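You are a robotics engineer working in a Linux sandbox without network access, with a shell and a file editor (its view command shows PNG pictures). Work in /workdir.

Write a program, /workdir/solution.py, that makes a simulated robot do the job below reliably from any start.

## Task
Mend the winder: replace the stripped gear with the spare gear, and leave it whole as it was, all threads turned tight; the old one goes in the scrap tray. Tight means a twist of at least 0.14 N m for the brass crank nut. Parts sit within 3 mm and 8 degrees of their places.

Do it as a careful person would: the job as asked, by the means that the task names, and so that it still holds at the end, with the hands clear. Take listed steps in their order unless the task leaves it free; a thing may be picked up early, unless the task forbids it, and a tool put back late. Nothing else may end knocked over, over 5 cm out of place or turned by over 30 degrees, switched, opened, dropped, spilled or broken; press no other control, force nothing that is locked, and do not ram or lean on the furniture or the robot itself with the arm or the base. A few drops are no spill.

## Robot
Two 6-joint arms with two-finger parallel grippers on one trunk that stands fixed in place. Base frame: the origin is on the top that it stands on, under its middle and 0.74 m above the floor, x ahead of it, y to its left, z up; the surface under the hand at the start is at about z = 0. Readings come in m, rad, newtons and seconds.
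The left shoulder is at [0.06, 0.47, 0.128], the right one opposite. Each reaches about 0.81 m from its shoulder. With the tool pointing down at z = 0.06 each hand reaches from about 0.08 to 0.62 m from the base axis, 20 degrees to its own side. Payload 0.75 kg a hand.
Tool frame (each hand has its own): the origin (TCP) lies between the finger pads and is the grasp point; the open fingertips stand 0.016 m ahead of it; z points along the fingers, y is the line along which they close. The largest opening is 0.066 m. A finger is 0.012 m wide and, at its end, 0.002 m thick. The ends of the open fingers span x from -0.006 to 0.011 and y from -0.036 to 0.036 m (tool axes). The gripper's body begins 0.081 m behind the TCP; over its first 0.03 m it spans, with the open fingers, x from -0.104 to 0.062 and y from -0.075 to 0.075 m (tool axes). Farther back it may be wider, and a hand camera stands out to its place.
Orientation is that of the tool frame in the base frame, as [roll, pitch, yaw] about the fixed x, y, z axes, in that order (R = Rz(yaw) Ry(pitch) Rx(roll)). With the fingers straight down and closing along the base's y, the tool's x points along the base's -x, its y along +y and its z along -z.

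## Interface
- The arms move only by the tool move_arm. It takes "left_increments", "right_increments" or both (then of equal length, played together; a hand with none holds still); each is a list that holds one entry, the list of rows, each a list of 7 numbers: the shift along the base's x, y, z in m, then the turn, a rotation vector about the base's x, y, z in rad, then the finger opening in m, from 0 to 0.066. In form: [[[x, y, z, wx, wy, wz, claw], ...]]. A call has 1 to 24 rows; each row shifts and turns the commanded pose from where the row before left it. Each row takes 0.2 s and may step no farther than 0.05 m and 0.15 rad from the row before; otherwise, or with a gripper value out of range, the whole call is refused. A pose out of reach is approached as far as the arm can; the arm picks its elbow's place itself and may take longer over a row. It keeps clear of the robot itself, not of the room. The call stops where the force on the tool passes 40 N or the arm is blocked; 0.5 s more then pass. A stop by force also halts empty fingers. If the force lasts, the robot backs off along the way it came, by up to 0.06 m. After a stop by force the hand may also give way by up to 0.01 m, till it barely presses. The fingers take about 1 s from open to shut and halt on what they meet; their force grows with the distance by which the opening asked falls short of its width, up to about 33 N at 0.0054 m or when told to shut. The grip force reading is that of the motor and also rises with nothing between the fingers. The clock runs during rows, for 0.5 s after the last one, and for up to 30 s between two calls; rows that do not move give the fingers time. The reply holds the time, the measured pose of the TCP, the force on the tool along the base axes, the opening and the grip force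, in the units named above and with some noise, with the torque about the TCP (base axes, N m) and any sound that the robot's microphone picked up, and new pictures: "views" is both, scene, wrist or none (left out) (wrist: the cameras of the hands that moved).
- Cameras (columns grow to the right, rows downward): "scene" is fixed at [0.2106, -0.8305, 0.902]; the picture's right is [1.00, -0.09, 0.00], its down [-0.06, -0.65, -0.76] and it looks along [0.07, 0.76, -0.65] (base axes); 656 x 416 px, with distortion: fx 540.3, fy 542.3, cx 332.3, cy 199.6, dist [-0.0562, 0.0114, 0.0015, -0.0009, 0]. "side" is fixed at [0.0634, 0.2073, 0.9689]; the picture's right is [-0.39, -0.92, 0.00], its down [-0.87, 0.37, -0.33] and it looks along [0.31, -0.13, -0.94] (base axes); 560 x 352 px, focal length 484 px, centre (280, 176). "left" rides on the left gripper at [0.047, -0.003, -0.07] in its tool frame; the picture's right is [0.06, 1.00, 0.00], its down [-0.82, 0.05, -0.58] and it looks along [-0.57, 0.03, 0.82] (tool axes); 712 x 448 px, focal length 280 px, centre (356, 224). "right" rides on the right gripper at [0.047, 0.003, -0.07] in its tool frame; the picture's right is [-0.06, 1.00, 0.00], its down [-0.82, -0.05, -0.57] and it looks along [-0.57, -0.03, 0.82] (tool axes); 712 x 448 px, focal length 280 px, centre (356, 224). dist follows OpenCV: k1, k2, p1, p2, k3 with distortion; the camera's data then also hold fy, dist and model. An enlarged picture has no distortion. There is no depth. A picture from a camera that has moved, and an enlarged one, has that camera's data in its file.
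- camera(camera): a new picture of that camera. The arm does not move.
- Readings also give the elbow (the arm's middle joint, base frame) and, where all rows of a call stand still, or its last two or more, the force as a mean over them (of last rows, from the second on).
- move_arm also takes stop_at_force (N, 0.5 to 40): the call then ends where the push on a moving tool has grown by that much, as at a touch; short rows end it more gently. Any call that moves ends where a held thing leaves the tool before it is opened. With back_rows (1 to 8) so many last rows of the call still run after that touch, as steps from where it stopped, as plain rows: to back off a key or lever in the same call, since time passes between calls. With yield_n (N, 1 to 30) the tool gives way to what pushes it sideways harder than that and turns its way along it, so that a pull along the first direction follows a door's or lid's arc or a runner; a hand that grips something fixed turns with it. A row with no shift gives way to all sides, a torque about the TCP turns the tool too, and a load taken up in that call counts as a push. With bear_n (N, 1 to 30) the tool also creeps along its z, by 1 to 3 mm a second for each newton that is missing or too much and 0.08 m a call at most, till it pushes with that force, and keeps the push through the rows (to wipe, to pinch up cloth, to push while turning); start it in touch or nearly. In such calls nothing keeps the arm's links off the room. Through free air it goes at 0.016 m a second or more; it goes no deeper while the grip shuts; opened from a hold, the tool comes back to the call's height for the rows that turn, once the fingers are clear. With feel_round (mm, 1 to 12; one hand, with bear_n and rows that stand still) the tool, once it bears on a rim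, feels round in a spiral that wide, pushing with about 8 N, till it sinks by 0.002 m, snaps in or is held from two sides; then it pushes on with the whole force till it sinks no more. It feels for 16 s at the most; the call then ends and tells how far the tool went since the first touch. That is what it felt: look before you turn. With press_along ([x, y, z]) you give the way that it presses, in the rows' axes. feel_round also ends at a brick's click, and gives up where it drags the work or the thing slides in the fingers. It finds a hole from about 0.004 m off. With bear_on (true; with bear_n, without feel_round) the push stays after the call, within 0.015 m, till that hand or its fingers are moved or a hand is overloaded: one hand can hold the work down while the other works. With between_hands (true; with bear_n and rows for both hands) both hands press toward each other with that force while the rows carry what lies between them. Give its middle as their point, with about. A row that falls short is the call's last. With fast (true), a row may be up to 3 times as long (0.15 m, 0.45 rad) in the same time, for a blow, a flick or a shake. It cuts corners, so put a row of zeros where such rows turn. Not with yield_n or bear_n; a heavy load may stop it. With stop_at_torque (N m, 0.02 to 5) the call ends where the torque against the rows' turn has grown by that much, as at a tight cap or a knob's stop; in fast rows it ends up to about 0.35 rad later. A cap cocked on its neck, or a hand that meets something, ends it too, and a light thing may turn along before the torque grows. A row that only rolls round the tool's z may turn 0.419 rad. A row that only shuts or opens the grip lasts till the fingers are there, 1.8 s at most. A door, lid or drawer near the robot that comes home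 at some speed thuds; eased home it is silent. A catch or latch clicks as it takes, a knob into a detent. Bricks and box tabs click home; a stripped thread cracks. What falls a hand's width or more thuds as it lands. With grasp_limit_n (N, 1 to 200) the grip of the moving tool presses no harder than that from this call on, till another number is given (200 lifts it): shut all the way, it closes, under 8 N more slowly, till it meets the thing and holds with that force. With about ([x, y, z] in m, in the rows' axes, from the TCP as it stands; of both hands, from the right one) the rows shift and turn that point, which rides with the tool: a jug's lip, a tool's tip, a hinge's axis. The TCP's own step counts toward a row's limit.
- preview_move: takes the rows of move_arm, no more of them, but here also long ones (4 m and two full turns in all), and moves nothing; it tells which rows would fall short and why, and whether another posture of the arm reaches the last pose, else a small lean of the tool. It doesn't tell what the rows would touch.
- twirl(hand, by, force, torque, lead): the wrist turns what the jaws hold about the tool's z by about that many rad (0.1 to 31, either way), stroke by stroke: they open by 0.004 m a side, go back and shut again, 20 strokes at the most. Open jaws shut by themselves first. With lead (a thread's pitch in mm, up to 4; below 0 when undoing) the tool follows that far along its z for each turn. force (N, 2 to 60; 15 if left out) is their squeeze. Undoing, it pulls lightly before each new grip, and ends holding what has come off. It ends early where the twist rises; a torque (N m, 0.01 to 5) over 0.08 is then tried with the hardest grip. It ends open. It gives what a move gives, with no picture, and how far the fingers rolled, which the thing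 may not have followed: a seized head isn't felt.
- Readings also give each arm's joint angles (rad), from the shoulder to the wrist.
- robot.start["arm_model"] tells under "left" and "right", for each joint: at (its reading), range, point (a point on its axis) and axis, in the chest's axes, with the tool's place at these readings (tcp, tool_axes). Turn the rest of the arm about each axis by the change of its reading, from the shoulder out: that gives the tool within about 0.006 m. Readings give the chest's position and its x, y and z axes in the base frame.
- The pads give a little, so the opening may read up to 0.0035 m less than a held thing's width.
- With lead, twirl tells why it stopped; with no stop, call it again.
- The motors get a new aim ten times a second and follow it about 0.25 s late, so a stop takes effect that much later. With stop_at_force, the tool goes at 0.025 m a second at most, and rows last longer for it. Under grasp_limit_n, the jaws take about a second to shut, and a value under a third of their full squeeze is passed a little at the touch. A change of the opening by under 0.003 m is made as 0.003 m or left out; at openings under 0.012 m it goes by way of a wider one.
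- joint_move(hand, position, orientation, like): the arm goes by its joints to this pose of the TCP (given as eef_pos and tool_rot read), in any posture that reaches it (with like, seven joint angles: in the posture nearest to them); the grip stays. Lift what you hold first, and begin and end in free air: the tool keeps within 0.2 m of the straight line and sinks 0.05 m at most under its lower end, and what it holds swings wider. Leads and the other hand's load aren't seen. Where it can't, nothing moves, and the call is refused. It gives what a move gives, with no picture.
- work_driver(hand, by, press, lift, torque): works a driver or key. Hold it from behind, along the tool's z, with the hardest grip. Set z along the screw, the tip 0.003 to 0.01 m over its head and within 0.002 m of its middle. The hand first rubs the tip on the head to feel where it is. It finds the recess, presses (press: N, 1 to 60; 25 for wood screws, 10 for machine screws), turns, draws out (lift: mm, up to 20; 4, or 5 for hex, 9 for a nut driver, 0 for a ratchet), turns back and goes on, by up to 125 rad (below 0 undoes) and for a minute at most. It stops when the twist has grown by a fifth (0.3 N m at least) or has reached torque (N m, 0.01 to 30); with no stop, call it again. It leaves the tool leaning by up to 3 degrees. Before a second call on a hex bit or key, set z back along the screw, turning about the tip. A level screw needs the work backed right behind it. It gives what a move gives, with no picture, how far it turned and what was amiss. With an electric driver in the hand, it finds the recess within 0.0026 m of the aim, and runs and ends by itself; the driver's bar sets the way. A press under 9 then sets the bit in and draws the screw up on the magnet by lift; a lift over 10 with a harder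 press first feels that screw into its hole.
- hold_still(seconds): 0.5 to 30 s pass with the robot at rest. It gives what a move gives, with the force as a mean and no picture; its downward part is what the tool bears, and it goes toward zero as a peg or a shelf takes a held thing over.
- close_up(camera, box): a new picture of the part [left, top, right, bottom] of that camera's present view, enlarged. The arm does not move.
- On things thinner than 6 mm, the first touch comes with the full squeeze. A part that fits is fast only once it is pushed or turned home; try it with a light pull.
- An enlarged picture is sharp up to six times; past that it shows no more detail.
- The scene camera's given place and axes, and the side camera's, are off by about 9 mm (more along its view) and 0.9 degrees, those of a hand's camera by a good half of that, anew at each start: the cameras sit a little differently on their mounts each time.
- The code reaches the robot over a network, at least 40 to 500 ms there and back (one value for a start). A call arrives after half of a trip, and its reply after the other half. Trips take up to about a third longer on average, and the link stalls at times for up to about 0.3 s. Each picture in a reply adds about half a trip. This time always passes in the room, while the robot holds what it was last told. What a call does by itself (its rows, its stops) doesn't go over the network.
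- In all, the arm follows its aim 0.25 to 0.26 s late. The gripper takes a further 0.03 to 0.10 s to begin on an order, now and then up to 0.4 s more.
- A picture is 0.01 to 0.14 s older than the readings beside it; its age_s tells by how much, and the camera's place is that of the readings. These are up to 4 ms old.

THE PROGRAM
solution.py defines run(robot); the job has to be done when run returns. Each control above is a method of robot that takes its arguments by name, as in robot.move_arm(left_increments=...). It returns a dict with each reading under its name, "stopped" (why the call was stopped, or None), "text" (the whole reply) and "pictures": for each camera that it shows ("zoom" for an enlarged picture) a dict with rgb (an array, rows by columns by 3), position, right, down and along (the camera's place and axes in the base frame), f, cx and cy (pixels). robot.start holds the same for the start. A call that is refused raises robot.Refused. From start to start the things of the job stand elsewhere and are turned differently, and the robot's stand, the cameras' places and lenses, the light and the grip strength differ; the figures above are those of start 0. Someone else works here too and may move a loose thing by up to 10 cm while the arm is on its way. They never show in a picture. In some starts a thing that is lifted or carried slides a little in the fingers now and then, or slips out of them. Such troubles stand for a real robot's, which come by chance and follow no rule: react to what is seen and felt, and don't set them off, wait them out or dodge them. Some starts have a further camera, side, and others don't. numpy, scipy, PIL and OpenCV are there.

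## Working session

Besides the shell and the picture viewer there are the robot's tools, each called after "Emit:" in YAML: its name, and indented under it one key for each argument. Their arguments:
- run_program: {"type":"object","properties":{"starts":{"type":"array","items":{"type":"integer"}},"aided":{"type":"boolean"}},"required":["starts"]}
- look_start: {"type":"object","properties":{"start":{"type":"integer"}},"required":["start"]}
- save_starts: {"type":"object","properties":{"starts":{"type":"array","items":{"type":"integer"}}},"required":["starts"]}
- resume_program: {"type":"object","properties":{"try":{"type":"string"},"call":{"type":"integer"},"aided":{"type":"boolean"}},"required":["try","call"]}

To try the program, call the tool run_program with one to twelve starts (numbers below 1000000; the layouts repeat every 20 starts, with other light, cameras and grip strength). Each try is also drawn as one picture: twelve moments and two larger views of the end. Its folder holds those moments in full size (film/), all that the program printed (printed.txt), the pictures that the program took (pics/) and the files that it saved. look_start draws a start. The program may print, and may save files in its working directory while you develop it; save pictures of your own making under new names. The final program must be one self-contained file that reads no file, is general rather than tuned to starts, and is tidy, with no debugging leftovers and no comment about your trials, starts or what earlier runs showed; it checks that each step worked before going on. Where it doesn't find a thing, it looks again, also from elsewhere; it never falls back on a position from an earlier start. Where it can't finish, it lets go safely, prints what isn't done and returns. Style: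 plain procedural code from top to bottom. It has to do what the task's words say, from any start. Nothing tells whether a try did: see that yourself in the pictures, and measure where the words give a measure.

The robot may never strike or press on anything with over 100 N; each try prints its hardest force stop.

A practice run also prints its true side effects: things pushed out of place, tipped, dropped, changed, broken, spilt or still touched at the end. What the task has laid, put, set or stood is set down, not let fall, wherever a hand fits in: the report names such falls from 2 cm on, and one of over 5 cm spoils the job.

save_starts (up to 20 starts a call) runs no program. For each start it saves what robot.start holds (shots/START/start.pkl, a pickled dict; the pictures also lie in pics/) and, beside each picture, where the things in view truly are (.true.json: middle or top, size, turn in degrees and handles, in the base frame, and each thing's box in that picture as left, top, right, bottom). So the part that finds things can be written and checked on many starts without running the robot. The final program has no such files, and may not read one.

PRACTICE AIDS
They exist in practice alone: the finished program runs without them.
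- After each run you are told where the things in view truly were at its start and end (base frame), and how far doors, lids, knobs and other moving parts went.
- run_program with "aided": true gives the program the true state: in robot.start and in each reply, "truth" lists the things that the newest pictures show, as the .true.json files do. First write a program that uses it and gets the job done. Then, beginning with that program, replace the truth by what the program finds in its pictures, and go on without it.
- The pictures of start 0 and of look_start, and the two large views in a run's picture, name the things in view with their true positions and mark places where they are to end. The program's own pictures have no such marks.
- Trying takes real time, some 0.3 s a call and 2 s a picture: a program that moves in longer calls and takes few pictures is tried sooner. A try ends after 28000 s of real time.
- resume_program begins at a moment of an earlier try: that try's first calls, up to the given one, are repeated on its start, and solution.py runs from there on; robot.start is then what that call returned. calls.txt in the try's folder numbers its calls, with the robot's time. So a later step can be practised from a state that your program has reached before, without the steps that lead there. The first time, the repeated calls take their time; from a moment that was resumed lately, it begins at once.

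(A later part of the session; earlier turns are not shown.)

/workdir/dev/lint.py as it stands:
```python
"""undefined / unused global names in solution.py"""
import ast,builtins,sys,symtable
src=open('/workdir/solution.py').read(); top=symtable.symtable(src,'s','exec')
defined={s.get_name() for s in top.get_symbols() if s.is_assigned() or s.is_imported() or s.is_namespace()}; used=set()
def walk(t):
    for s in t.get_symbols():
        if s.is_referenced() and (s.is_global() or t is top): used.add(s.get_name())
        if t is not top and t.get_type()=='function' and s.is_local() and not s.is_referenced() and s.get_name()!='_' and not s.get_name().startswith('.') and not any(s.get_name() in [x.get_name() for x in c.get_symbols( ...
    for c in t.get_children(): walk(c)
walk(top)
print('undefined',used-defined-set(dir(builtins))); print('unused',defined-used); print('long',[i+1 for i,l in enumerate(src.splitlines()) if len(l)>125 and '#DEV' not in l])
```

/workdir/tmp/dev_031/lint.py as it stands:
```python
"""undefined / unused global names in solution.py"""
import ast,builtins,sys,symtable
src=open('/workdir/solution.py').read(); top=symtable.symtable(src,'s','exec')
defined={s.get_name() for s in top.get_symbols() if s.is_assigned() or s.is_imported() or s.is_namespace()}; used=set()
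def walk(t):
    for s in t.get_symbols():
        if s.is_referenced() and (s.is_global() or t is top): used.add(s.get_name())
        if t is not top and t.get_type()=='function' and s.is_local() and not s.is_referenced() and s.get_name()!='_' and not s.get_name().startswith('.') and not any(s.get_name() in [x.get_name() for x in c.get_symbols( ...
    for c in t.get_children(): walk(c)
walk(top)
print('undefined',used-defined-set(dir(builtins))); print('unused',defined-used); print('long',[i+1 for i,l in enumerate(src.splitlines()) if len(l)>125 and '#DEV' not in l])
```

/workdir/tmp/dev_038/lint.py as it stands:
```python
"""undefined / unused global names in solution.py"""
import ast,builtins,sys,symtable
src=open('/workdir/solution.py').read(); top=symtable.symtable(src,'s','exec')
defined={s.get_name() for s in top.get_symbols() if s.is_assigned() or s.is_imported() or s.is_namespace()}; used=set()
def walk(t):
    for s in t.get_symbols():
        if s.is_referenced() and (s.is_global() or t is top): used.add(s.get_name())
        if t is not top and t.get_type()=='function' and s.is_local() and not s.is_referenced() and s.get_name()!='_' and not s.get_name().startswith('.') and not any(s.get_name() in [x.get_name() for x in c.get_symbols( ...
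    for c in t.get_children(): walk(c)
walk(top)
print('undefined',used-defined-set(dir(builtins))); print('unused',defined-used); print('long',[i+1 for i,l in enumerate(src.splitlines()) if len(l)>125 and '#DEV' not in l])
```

Emit:
run_program:
  starts: [20,21,27,35,22,24,26,30]

```text
start 20: the program ran to its end; ended at 917 s after 438 calls; force stops 0; side effects: none; picture: runs/039_start20/film.png
truly, at the start (base frame, m): wool winder base middle [0.356, 0.108, 0.05], turned -68.0 degrees; large black gear middle [0.375, 0.062, 0.042], turned -68.0 degrees; spare gear middle [0.253, -0.133, 0.013], turned -105.0 degrees; red gear cover middle [0.361, 0.095, 0.033], turned -68.0 degrees; white winding cone middle [0.339, 0.149, 0.097], turned -68.0 degrees; red crank middle [0.38, 0.047, 0.071], turned -68.0 degrees; brass crank nut middle [0.375, 0.062, 0.076], turned -68.0 degrees; winder scrap top [0.424, -0.112, 0.004], turned -92.0 degrees; scrap tray middle [0.424, -0.112, 0.013], turned -92.0 degrees; yellow spares tray middle [0.253, -0.133, 0.007], turned -105.0 degrees; wool winder leaflet middle [0.606, 0.211, 0.133], turned -91.0 degrees; blue tray middle [0.33, 0.437, 0.007], turned -94.0 degrees; yellow t-shirt middle [0.3, -0.43, 0.04], its own corners (two of the hem, then the upper outer ends) [[0.287, -0.46, 0.012], [0.296, -0.402, 0.007], [0.271, -0.344, 0.006], [0.354, -0.48, 0.006]], the middle of its top edge [0.304, -0.387, 0.051], 17% lying open; red point tile middle [0.01, 0.31, 0.012], turned 131.0 degrees; yellow corner tile middle [0.01, 0.11, 0.012], turned -91.0 degrees; cream sewing basket middle [0.402, -0.422, 0.028], turned -90.0 degrees
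truly, at the end (base frame, m): wool winder base middle [0.355, 0.108, 0.05], turned -68.0 degrees; large black gear middle [0.373, 0.062, 0.042], turned -70.0 degrees; spindle pinion middle [0.339, 0.149, 0.041], turned -68.0 degrees; spare gear middle [0.253, -0.133, 0.013], turned -105.0 degrees; red gear cover middle [0.337, 0.426, 0.022], turned 180.0 degrees; white winding cone middle [0.201, 0.065, 0.045], turned -30.0 degrees; red crank middle [0.201, 0.194, 0.019], turned 150.0 degrees; brass crank nut middle [0.124, 0.187, 0.007], turned 27.0 degrees; stripped gear middle [0.424, -0.113, 0.012], turned -25.0 degrees; winder scrap top [0.424, -0.112, 0.004], turned -92.0 degrees; scrap tray middle [0.424, -0.112, 0.013], turned -92.0 degrees; yellow spares tray middle [0.253, -0.133, 0.007], turned -105.0 degrees; blue tray middle [0.331, 0.437, 0.007], turned -94.0 degrees; cream sewing basket middle [0.402, -0.422, 0.028], turned -90.0 degrees; pink t-shirt middle [0.503, -0.425, 0.037], its own corners (two of the hem, then the upper outer ends) [[0.459, -0.426, 0.006], [0.504, -0.439, 0.006], [0.553, -0.503, 0.006], [0.495, -0.322, 0.009]], the middle of its top edge [0.553, -0.396, 0.007], 20% lying open; yellow t-shirt middle [0.3, -0.43, 0.04], its own corners (two of the hem, then the upper outer ends) [[0.287, -0.46, 0.012], [0.296, -0.402, 0.007], [0.271, -0.344, 0.006], [0.354, -0.48, 0.006]], the middle of its top edge [0.304, -0.387, 0.051], 17% lying open
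the nut has left the fingers; trying again
the crank has left the fingers; trying again
the cover has left the fingers; trying again
the stripped gear has left the fingers; trying again
five steps done

start 21: the program ran to its end; ended at 644 s after 307 calls; force stops 0; side effects: none; picture: runs/039_start21/film.png
truly, at the start (base frame, m): wool winder base middle [0.243, 0.13, 0.05], turned -111.0 degrees; large black gear middle [0.225, 0.083, 0.042], turned -111.0 degrees; spare gear middle [0.214, -0.132, 0.013], turned -72.0 degrees; red gear cover middle [0.238, 0.117, 0.033], turned -111.0 degrees; white winding cone middle [0.258, 0.171, 0.097], turned -111.0 degrees; red crank middle [0.22, 0.068, 0.071], turned -110.0 degrees; brass crank nut middle [0.225, 0.083, 0.076], turned -111.0 degrees; winder scrap top [0.468, -0.096, 0.004], turned -69.0 degrees; yellow spares tray middle [0.214, -0.132, 0.007], turned -72.0 degrees; scrap tray middle [0.468, -0.096, 0.013], turned -69.0 degrees; blue tray middle [0.319, 0.419, 0.007], turned -93.0 degrees; wool winder leaflet middle [0.607, 0.222, 0.133], turned -92.0 degrees; yellow corner tile middle [0.01, 0.11, 0.012], turned -91.0 degrees; red point tile middle [0.01, 0.31, 0.012], turned 131.0 degrees; yellow t-shirt middle [0.3, -0.43, 0.04], its own corners (two of the hem, then the upper outer ends) [[0.287, -0.46, 0.012], [0.296, -0.402, 0.007], [0.271, -0.344, 0.006], [0.354, -0.48, 0.006]], the middle of its top edge [0.304, -0.387, 0.051], 17% lying open
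truly, at the end (base frame, m): wool winder base middle [0.241, 0.129, 0.05], turned -111.0 degrees; large black gear middle [0.223, 0.083, 0.042], turned -112.0 degrees; spindle pinion middle [0.257, 0.17, 0.041], turned -111.0 degrees; spare gear middle [0.214, -0.132, 0.013], turned -72.0 degrees; red gear cover middle [0.311, 0.382, 0.022], turned 180.0 degrees; white winding cone middle [0.114, 0.17, 0.045], turned 180.0 degrees; red crank middle [0.373, 0.095, 0.019], turned 120.0 degrees; brass crank nut middle [0.293, 0.487, 0.012], turned -35.0 degrees; stripped gear middle [0.469, -0.095, 0.012], turned 51.0 degrees; winder scrap top [0.468, -0.096, 0.004], turned -69.0 degrees; scrap tray middle [0.468, -0.096, 0.013], turned -69.0 degrees; yellow spares tray middle [0.214, -0.132, 0.007], turned -72.0 degrees; blue tray middle [0.319, 0.419, 0.007], turned -93.0 degrees; pink t-shirt middle [0.503, -0.425, 0.037], its own corners (two of the hem, then the upper outer ends) [[0.459, -0.426, 0.006], [0.504, -0.439, 0.006], [0.553, -0.503, 0.006], [0.495, -0.322, 0.009]], the middle of its top edge [0.553, -0.396, 0.007], 20% lying open; cream sewing basket middle [0.402, -0.422, 0.028], turned -90.0 degrees; wool winder leaflet middle [0.607, 0.222, 0.133], turned -92.0 degrees
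the crank has left the fingers; trying again
five steps done

start 27: the program ran to its end; ended at 637 s after 317 calls; force stops 0; side effects: none; picture: runs/039_start27/film.png
truly, at the start (base frame, m): wool winder base middle [0.214, -0.082, 0.05], turned -135.0 degrees; large black gear middle [0.178, -0.117, 0.042], turned -135.0 degrees; spare gear middle [0.237, -0.295, 0.013], turned -98.0 degrees; red gear cover middle [0.204, -0.092, 0.033], turned -135.0 degrees; white winding cone middle [0.245, -0.051, 0.097], turned -135.0 degrees; red crank middle [0.167, -0.128, 0.071], turned -135.0 degrees; brass crank nut middle [0.178, -0.117, 0.076], turned -135.0 degrees; winder scrap top [0.423, -0.324, 0.004], turned -85.0 degrees; scrap tray middle [0.423, -0.324, 0.013], turned -85.0 degrees; yellow t-shirt middle [0.301, -0.629, 0.04], its own corners (two of the hem, then the upper outer ends) [[0.287, -0.66, 0.012], [0.297, -0.602, 0.007], [0.271, -0.544, 0.006], [0.354, -0.68, 0.006]], the middle of its top edge [0.304, -0.587, 0.051], 17% lying open; yellow spares tray middle [0.237, -0.295, 0.007], turned -98.0 degrees; cream sewing basket middle [0.402, -0.622, 0.028], turned -90.0 degrees; pink t-shirt middle [0.503, -0.625, 0.037], its own corners (two of the hem, then the upper outer ends) [[0.459, -0.625, 0.006], [0.504, -0.638, 0.006], [0.554, -0.702, 0.006], [0.496, -0.522, 0.009]], the middle of its top edge [0.553, -0.596, 0.007], 20% lying open; blue tray middle [0.309, 0.256, 0.007], turned -105.0 degrees
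truly, at the end (base frame, m): wool winder base middle [0.214, -0.081, 0.05], turned -135.0 degrees; large black gear middle [0.178, -0.117, 0.042], turned -135.0 degrees; spindle pinion middle [0.245, -0.051, 0.041], turned -135.0 degrees; spare gear middle [0.237, -0.295, 0.013], turned -98.0 degrees; red gear cover middle [0.377, -0.147, 0.017], turned 30.0 degrees; white winding cone middle [0.035, -0.183, 0.045], turned -30.0 degrees; red crank middle [0.148, 0.072, 0.019], turned 60.0 degrees; brass crank nut middle [0.11, -0.017, 0.007], turned 139.0 degrees; stripped gear middle [0.425, -0.324, 0.012], turned -146.0 degrees; winder scrap top [0.423, -0.324, 0.004], turned -85.0 degrees; scrap tray middle [0.423, -0.324, 0.013], turned -85.0 degrees; yellow spares tray middle [0.237, -0.295, 0.007], turned -98.0 degrees; cream sewing basket middle [0.402, -0.622, 0.028], turned -90.0 degrees; pink t-shirt middle [0.503, -0.625, 0.037], its own corners (two of the hem, then the upper outer ends) [[0.459, -0.625, 0.006], [0.504, -0.638, 0.006], [0.554, -0.702, 0.006], [0.496, -0.522, 0.009]], the middle of its top edge [0.553, -0.596, 0.007], 20% lying open; yellow t-shirt middle [0.301, -0.629, 0.04], its own corners (two of the hem, then the upper outer ends) [[0.287, -0.66, 0.012], [0.297, -0.602, 0.007], [0.271, -0.544, 0.006], [0.354, -0.68, 0.006]], the middle of its top edge [0.304, -0.587, 0.051], 17% lying open; blue tray middle [0.309, 0.256, 0.007], turned -105.0 degrees
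the nut has left the fingers; trying again
the crank has left the fingers; trying again
five steps done

start 35: the program ran to its end; ended at 761 s after 390 calls; force stops 0; side effects: none; picture: runs/039_start35/film.png
truly, at the start (base frame, m): wool winder base middle [0.31, -0.099, 0.05], turned -137.0 degrees; large black gear middle [0.274, -0.133, 0.042], turned -137.0 degrees; spare gear middle [0.219, -0.315, 0.013], turned -92.0 degrees; red gear cover middle [0.3, -0.109, 0.033], turned -137.0 degrees; white winding cone middle [0.342, -0.069, 0.097], turned -137.0 degrees; red crank middle [0.262, -0.144, 0.071], turned -137.0 degrees; brass crank nut middle [0.274, -0.133, 0.076], turned -137.0 degrees; winder scrap top [0.443, -0.296, 0.004], turned -92.0 degrees; yellow spares tray middle [0.219, -0.315, 0.007], turned -92.0 degrees; scrap tray middle [0.443, -0.296, 0.013], turned -92.0 degrees; blue tray middle [0.312, 0.252, 0.007], turned -75.0 degrees; yellow t-shirt middle [0.301, -0.629, 0.04], its own corners (two of the hem, then the upper outer ends) [[0.287, -0.66, 0.012], [0.297, -0.602, 0.007], [0.271, -0.544, 0.006], [0.354, -0.68, 0.006]], the middle of its top edge [0.304, -0.587, 0.051], 17% lying open
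truly, at the end (base frame, m): wool winder base middle [0.31, -0.099, 0.05], turned -137.0 degrees; large black gear middle [0.274, -0.133, 0.042], turned -138.0 degrees; spindle pinion middle [0.342, -0.068, 0.041], turned -126.0 degrees; spare gear middle [0.219, -0.315, 0.013], turned -92.0 degrees; red gear cover middle [0.149, -0.046, 0.017], turned -120.0 degrees; white winding cone middle [0.109, -0.211, 0.045], turned -64.0 degrees; red crank middle [0.343, -0.421, 0.019], turned -120.0 degrees; brass crank nut middle [0.335, -0.257, 0.007], turned 1.0 degrees; stripped gear middle [0.443, -0.297, 0.012], turned -151.0 degrees; winder scrap top [0.443, -0.296, 0.004], turned -92.0 degrees; scrap tray middle [0.443, -0.296, 0.013], turned -92.0 degrees; yellow spares tray middle [0.219, -0.315, 0.007], turned -92.0 degrees; wool winder leaflet middle [0.61, -0.07, 0.133], turned -90.0 degrees; cream sewing basket middle [0.402, -0.622, 0.028], turned -90.0 degrees; pink t-shirt middle [0.503, -0.625, 0.037], its own corners (two of the hem, then the upper outer ends) [[0.459, -0.625, 0.006], [0.504, -0.638, 0.006], [0.554, -0.702, 0.006], [0.496, -0.522, 0.009]], the middle of its top edge [0.553, -0.596, 0.007], 20% lying open; blue tray middle [0.312, 0.252, 0.007], turned -75.0 degrees
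the nut has left the fingers; trying again
the crank has left the fingers; trying again
the cone has left the fingers; trying again
five steps done

start 22: the program ran to its end; ended at 632 s after 338 calls; force stops 0; side effects: none; picture: runs/039_start22/film.png
truly, at the start (base frame, m): wool winder base middle [0.398, 0.144, 0.05], turned -87.0 degrees; large black gear middle [0.401, 0.094, 0.042], turned -87.0 degrees; spare gear middle [0.244, -0.1, 0.013], turned -88.0 degrees; red gear cover middle [0.399, 0.13, 0.033], turned -87.0 degrees; white winding cone middle [0.396, 0.188, 0.097], turned -87.0 degrees; red crank middle [0.401, 0.079, 0.071], turned -87.0 degrees; brass crank nut middle [0.401, 0.094, 0.076], turned -87.0 degrees; winder scrap top [0.419, -0.112, 0.004], turned -94.0 degrees; yellow spares tray middle [0.244, -0.1, 0.007], turned -88.0 degrees; scrap tray middle [0.419, -0.112, 0.013], turned -94.0 degrees; blue tray middle [0.336, 0.434, 0.007], turned -86.0 degrees; wool winder leaflet middle [0.61, 0.13, 0.133], turned -90.0 degrees; yellow corner tile middle [0.01, 0.11, 0.012], turned -91.0 degrees; red point tile middle [0.01, 0.31, 0.012], turned 131.0 degrees; yellow t-shirt middle [0.3, -0.429, 0.04], its own corners (two of the hem, then the upper outer ends) [[0.287, -0.46, 0.012], [0.297, -0.402, 0.007], [0.271, -0.344, 0.006], [0.354, -0.48, 0.006]], the middle of its top edge [0.304, -0.387, 0.051], 17% lying open
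truly, at the end (base frame, m): wool winder base middle [0.397, 0.143, 0.05], turned -88.0 degrees; large black gear middle [0.399, 0.093, 0.042], turned -88.0 degrees; spindle pinion middle [0.395, 0.187, 0.041], turned -88.0 degrees; spare gear middle [0.244, -0.1, 0.013], turned -88.0 degrees; red gear cover middle [0.337, 0.432, 0.022], turned 0.0 degrees; white winding cone middle [0.245, 0.144, 0.045], turned -29.0 degrees; red crank middle [0.11, 0.128, 0.019], turned -90.0 degrees; brass crank nut middle [0.141, 0.039, 0.007], turned 17.0 degrees; stripped gear middle [0.42, -0.112, 0.012], turned -32.0 degrees; winder scrap top [0.419, -0.112, 0.004], turned -94.0 degrees; scrap tray middle [0.419, -0.112, 0.013], turned -94.0 degrees; yellow spares tray middle [0.244, -0.1, 0.007], turned -88.0 degrees; blue tray middle [0.336, 0.434, 0.007], turned -86.0 degrees; wool winder leaflet middle [0.61, 0.13, 0.133], turned -90.0 degrees; cream sewing basket middle [0.402, -0.422, 0.028], turned -90.0 degrees; pink t-shirt middle [0.503, -0.425, 0.037], its own corners (two of the hem, then the upper outer ends) [[0.459, -0.425, 0.006], [0.504, -0.438, 0.006], [0.554, -0.502, 0.006], [0.496, -0.322, 0.009]], the middle of its top edge [0.553, -0.396, 0.007], 20% lying open
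the cover has left the fingers; trying again
the stripped gear has left the fingers; trying again
five steps done

start 24: the program ran to its end; ended at 1081 s after 463 calls; force stops 0; side effects: none; picture: runs/039_start24/film.png
truly, at the start (base frame, m): wool winder base middle [0.381, 0.09, 0.05], turned -102.0 degrees; large black gear middle [0.371, 0.041, 0.042], turned -102.0 degrees; spare gear middle [0.209, -0.1, 0.013], turned -65.0 degrees; red gear cover middle [0.378, 0.077, 0.033], turned -102.0 degrees; white winding cone middle [0.391, 0.133, 0.097], turned -102.0 degrees; red crank middle [0.368, 0.026, 0.071], turned -102.0 degrees; brass crank nut middle [0.371, 0.041, 0.076], turned -102.0 degrees; winder scrap top [0.43, -0.132, 0.004], turned -89.0 degrees; scrap tray middle [0.43, -0.132, 0.013], turned -89.0 degrees; yellow spares tray middle [0.209, -0.1, 0.007], turned -65.0 degrees; blue tray middle [0.337, 0.365, 0.007], turned -90.0 degrees; wool winder leaflet middle [0.601, 0.078, 0.133], turned -89.0 degrees; yellow t-shirt middle [0.3, -0.43, 0.04], its own corners (two of the hem, then the upper outer ends) [[0.287, -0.46, 0.012], [0.296, -0.402, 0.007], [0.271, -0.344, 0.006], [0.354, -0.48, 0.006]], the middle of its top edge [0.304, -0.387, 0.051], 17% lying open; cream sewing basket middle [0.402, -0.422, 0.028], turned -90.0 degrees; pink t-shirt middle [0.503, -0.425, 0.037], its own corners (two of the hem, then the upper outer ends) [[0.459, -0.426, 0.006], [0.504, -0.439, 0.006], [0.553, -0.503, 0.006], [0.495, -0.322, 0.009]], the middle of its top edge [0.553, -0.396, 0.007], 20% lying open; red point tile middle [0.01, 0.31, 0.012], turned 131.0 degrees
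truly, at the end (base frame, m): wool winder base middle [0.379, 0.089, 0.05], turned -103.0 degrees; large black gear middle [0.368, 0.041, 0.042], turned -104.0 degrees; spindle pinion middle [0.389, 0.133, 0.041], turned -103.0 degrees; spare gear middle [0.209, -0.1, 0.013], turned -65.0 degrees; red gear cover middle [0.335, 0.355, 0.022], turned 0.0 degrees; white winding cone middle [0.23, 0.13, 0.045], turned 180.0 degrees; red crank middle [0.38, 0.589, 0.019], turned 30.0 degrees; brass crank nut middle [0.11, 0.158, 0.007], turned -84.0 degrees; stripped gear middle [0.431, -0.132, 0.012], turned -102.0 degrees; winder scrap top [0.43, -0.132, 0.004], turned -89.0 degrees; scrap tray middle [0.43, -0.132, 0.013], turned -89.0 degrees; yellow spares tray middle [0.209, -0.1, 0.007], turned -65.0 degrees; wool winder leaflet middle [0.601, 0.078, 0.133], turned -89.0 degrees; blue tray middle [0.337, 0.365, 0.007], turned -90.0 degrees; cream sewing basket middle [0.402, -0.422, 0.028], turned -90.0 degrees; pink t-shirt middle [0.503, -0.425, 0.037], its own corners (two of the hem, then the upper outer ends) [[0.459, -0.426, 0.006], [0.504, -0.439, 0.006], [0.553, -0.503, 0.006], [0.495, -0.322, 0.009]], the middle of its top edge [0.553, -0.396, 0.007], 20% lying open
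the nut has left the fingers; trying again
the nut lay askew in the fingers; trying again
the nut lay askew in the fingers; trying again
the left arm was stopped: stopped in row 12 (left hand): the held thing left the tool; the commanded pose is now the measured one; trying again
the stripped gear has left the fingers; trying again
five steps done

start 26: the program ran to its end; ended at 801 s after 392 calls; force stops 0; side effects: none; picture: runs/039_start26/film.png
truly, at the start (base frame, m): wool winder base middle [0.37, 0.087, 0.05], turned -131.0 degrees; large black gear middle [0.337, 0.05, 0.042], turned -131.0 degrees; spare gear middle [0.239, -0.129, 0.013], turned -72.0 degrees; red gear cover middle [0.36, 0.077, 0.033], turned -131.0 degrees; white winding cone middle [0.399, 0.12, 0.097], turned -131.0 degrees; red crank middle [0.326, 0.038, 0.071], turned -131.0 degrees; brass crank nut middle [0.337, 0.05, 0.076], turned -131.0 degrees; winder scrap top [0.425, -0.115, 0.004], turned -99.0 degrees; scrap tray middle [0.425, -0.115, 0.013], turned -99.0 degrees; yellow spares tray middle [0.239, -0.129, 0.007], turned -72.0 degrees; wool winder leaflet middle [0.61, 0.13, 0.133], turned -90.0 degrees; blue tray middle [0.326, 0.433, 0.007], turned -104.0 degrees; yellow t-shirt middle [0.3, -0.43, 0.04], its own corners (two of the hem, then the upper outer ends) [[0.287, -0.46, 0.012], [0.296, -0.402, 0.007], [0.271, -0.344, 0.006], [0.354, -0.48, 0.006]], the middle of its top edge [0.304, -0.387, 0.051], 17% lying open; cream sewing basket middle [0.402, -0.422, 0.028], turned -90.0 degrees; pink t-shirt middle [0.503, -0.425, 0.037], its own corners (two of the hem, then the upper outer ends) [[0.459, -0.426, 0.006], [0.504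, -0.439, 0.006], [0.553, -0.503, 0.006], [0.495, -0.322, 0.009]], the middle of its top edge [0.553, -0.396, 0.007], 20% lying open
truly, at the end (base frame, m): wool winder base middle [0.366, 0.089, 0.05], turned -134.0 degrees; large black gear middle [0.332, 0.053, 0.042], turned -134.0 degrees; spindle pinion middle [0.396, 0.121, 0.041], turned -140.0 degrees; spare gear middle [0.239, -0.129, 0.013], turned -72.0 degrees; red gear cover middle [0.322, 0.427, 0.022], turned 180.0 degrees; white winding cone middle [0.245, 0.171, 0.045], turned 174.0 degrees; red crank middle [0.125, 0.14, 0.019], turned -90.0 degrees; brass crank nut middle [0.171, 0.036, 0.007], turned 32.0 degrees; stripped gear middle [0.427, -0.114, 0.012], turned 37.0 degrees; winder scrap top [0.425, -0.115, 0.004], turned -99.0 degrees; scrap tray middle [0.425, -0.115, 0.013], turned -99.0 degrees; yellow spares tray middle [0.239, -0.129, 0.007], turned -72.0 degrees; blue tray middle [0.326, 0.433, 0.007], turned -104.0 degrees; wool winder leaflet middle [0.61, 0.13, 0.133], turned -90.0 degrees; cream sewing basket middle [0.402, -0.422, 0.028], turned -90.0 degrees; pink t-shirt middle [0.503, -0.425, 0.037], its own corners (two of the hem, then the upper outer ends) [[0.459, -0.426, 0.006], [0.504, -0.439, 0.006], [0.553, -0.503, 0.006], [0.495, -0.322, 0.009]], the middle of its top edge [0.553, -0.396, 0.007], 20% lying open
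the nut has left the fingers; trying again
the cone has left the fingers; trying again
the stripped gear has left the fingers; trying again
five steps done

start 30: the program ran to its end; ended at 574 s after 291 calls; force stops 0; side effects: none; picture: runs/039_start30/film.png
truly, at the start (base frame, m): wool winder base middle [0.235, -0.062, 0.05], turned -126.0 degrees; large black gear middle [0.206, -0.102, 0.042], turned -126.0 degrees; spare gear middle [0.245, -0.266, 0.013], turned -81.0 degrees; red gear cover middle [0.227, -0.073, 0.033], turned -126.0 degrees; white winding cone middle [0.261, -0.027, 0.097], turned -126.0 degrees; red crank middle [0.197, -0.115, 0.071], turned -126.0 degrees; brass crank nut middle [0.206, -0.102, 0.076], turned -126.0 degrees; winder scrap top [0.438, -0.337, 0.004], turned -80.0 degrees; scrap tray middle [0.438, -0.337, 0.013], turned -80.0 degrees; yellow spares tray middle [0.245, -0.266, 0.007], turned -81.0 degrees; blue tray middle [0.312, 0.256, 0.007], turned -110.0 degrees; pink t-shirt middle [0.503, -0.625, 0.037], its own corners (two of the hem, then the upper outer ends) [[0.459, -0.625, 0.006], [0.504, -0.638, 0.006], [0.554, -0.702, 0.006], [0.496, -0.522, 0.009]], the middle of its top edge [0.553, -0.596, 0.007], 20% lying open; yellow t-shirt middle [0.301, -0.629, 0.04], its own corners (two of the hem, then the upper outer ends) [[0.287, -0.66, 0.012], [0.297, -0.602, 0.007], [0.271, -0.544, 0.006], [0.354, -0.68, 0.006]], the middle of its top edge [0.304, -0.587, 0.051], 17% lying open; cream sewing basket middle [0.402, -0.622, 0.028], turned -90.0 degrees; wool winder leaflet middle [0.61, -0.07, 0.133], turned -90.0 degrees; red point tile middle [0.01, 0.11, 0.012],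 turned 131.0 degrees
truly, at the end (base frame, m): wool winder base middle [0.235, -0.062, 0.05], turned -126.0 degrees; large black gear middle [0.205, -0.102, 0.042], turned -127.0 degrees; spindle pinion middle [0.261, -0.027, 0.041], turned -127.0 degrees; spare gear middle [0.245, -0.266, 0.013], turned -81.0 degrees; red gear cover middle [0.396, -0.154, 0.017], turned 90.0 degrees; white winding cone middle [0.064, -0.197, 0.045], turned -59.0 degrees; red crank middle [0.308, -0.401, 0.019], turned -150.0 degrees; brass crank nut middle [0.11, -0.017, 0.007], turned 158.0 degrees; stripped gear middle [0.439, -0.336, 0.012], turned -140.0 degrees; winder scrap top [0.438, -0.336, 0.004], turned -80.0 degrees; scrap tray middle [0.438, -0.336, 0.013], turned -80.0 degrees; yellow spares tray middle [0.245, -0.266, 0.007], turned -81.0 degrees; cream sewing basket middle [0.402, -0.622, 0.028], turned -90.0 degrees; pink t-shirt middle [0.503, -0.625, 0.037], its own corners (two of the hem, then the upper outer ends) [[0.459, -0.625, 0.006], [0.504, -0.638, 0.006], [0.554, -0.702, 0.006], [0.496, -0.522, 0.009]], the middle of its top edge [0.553, -0.596, 0.007], 20% lying open; wool winder leaflet middle [0.61, -0.07, 0.133], turned -90.0 degrees; yellow t-shirt middle [0.301, -0.629, 0.04], its own corners (two of the hem, then the upper outer ends) [[0.287, -0.66, 0.012], [0.297, -0.602, 0.007], [0.271, -0.544, 0.006], [0.354, -0.68, 0.006]], the middle of its top edge [0.304, -0.587, 0.051], 17% lying open
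the cover has left the fingers; trying again
the stripped gear has left the fingers; trying again
five steps done
```

```bash
cd /workdir; grep -h "FOUND" runs/039_*/out.txt | sed 's/\[[^]]*\] in base/ /' | cut -c1-110; cd dev; python3 build.py final; python3 lint.py | grep -v "unused local"; cp ../solution.py ../tmp/final_040.py; grep -n "open(\|pickle\|sys\.\|import" ../solution.py
```

```text
174 v37 FOUND nut winder   [49.4 -0.1 76.6 | -0.0 0.0 152.7]
264 v63 FOUND crank winder   [50.2 0.3 52.3 | 0.0 -0.0 -0.4]
336 v88 FOUND cover winder   [-0.3 0.3 16.1 | 0.0 -0.0 -0.1]
388 v104 FOUND stripped gear winder   [-7.5 -0.4 16.0 | -0.0 -0.0 83.6]
199 v42 FOUND crank bench   [48.6 -0.4 60.0 | 0.1 7.8 -0.1]
235 v54 FOUND cover bench   [0.2 2.4 32.1 | 16.4 0.1 -0.1]
288 v70 FOUND stripped gear winder   [-7.2 0.2 16.0 | -0.0 -0.0 -62.2]
169 v36 FOUND nut bench   [-20.7 -134.1 13.5 | -178.4 0.3 -65.8]
219 v57 FOUND nut bench   [-482.8 -42.7 14.5 | -89.4 -38.5 -16.3]
264 v72 FOUND nut bench   [-513.8 -154.9 -0.0 | 0.0 0.0 -9.2]
358 v103 FOUND cover bench   [-1.0 -3.1 32.3 | -15.5 0.1 0.9]
414 v119 FOUND stripped gear winder   [-7.3 0.3 16.0 | 0.0 0.0 -136.9]
174 v35 FOUND nut winder   [50.0 -0.3 76.6 | -0.0 0.0 -153.5]
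269 v68 FOUND cone winder   [-44.4 0.1 52.2 | 0.0 -0.0 0.1]
341 v91 FOUND stripped gear winder   [-7.8 -0.4 16.0 | -0.0 0.0 -106.8]
153 v35 FOUND nut winder   [50.5 0.3 76.6 | 0.0 0.0 90.1]
229 v61 FOUND crank bench   [49.3 0.9 62.9 | 0.5 15.2 -0.0]
218 v54 FOUND cover winder   [0.5 0.4 16.1 | -0.0 0.0 -1.2]
267 v70 FOUND stripped gear winder   [-7.2 0.1 16.0 | -0.0 -0.0 -90.0]
158 v35 FOUND nut winder   [50.8 -0.0 76.6 | 0.0 -0.0 -174.6]
256 v73 FOUND crank bench   [49.3 0.3 66.7 | -0.3 19.8 1.3]
319 v93 FOUND cone winder   [-44.3 -0.4 52.2 | -0.0 0.0 14.5]
1862 lines
undefined set()
unused {'run'}
long []
7:import itertools
8:from types import SimpleNamespace as Record
10:import cv2
11:import numpy as np
12:from scipy.ndimage import gaussian_filter, map_coordinates
13:from scipy.spatial.transform import Rotation
```

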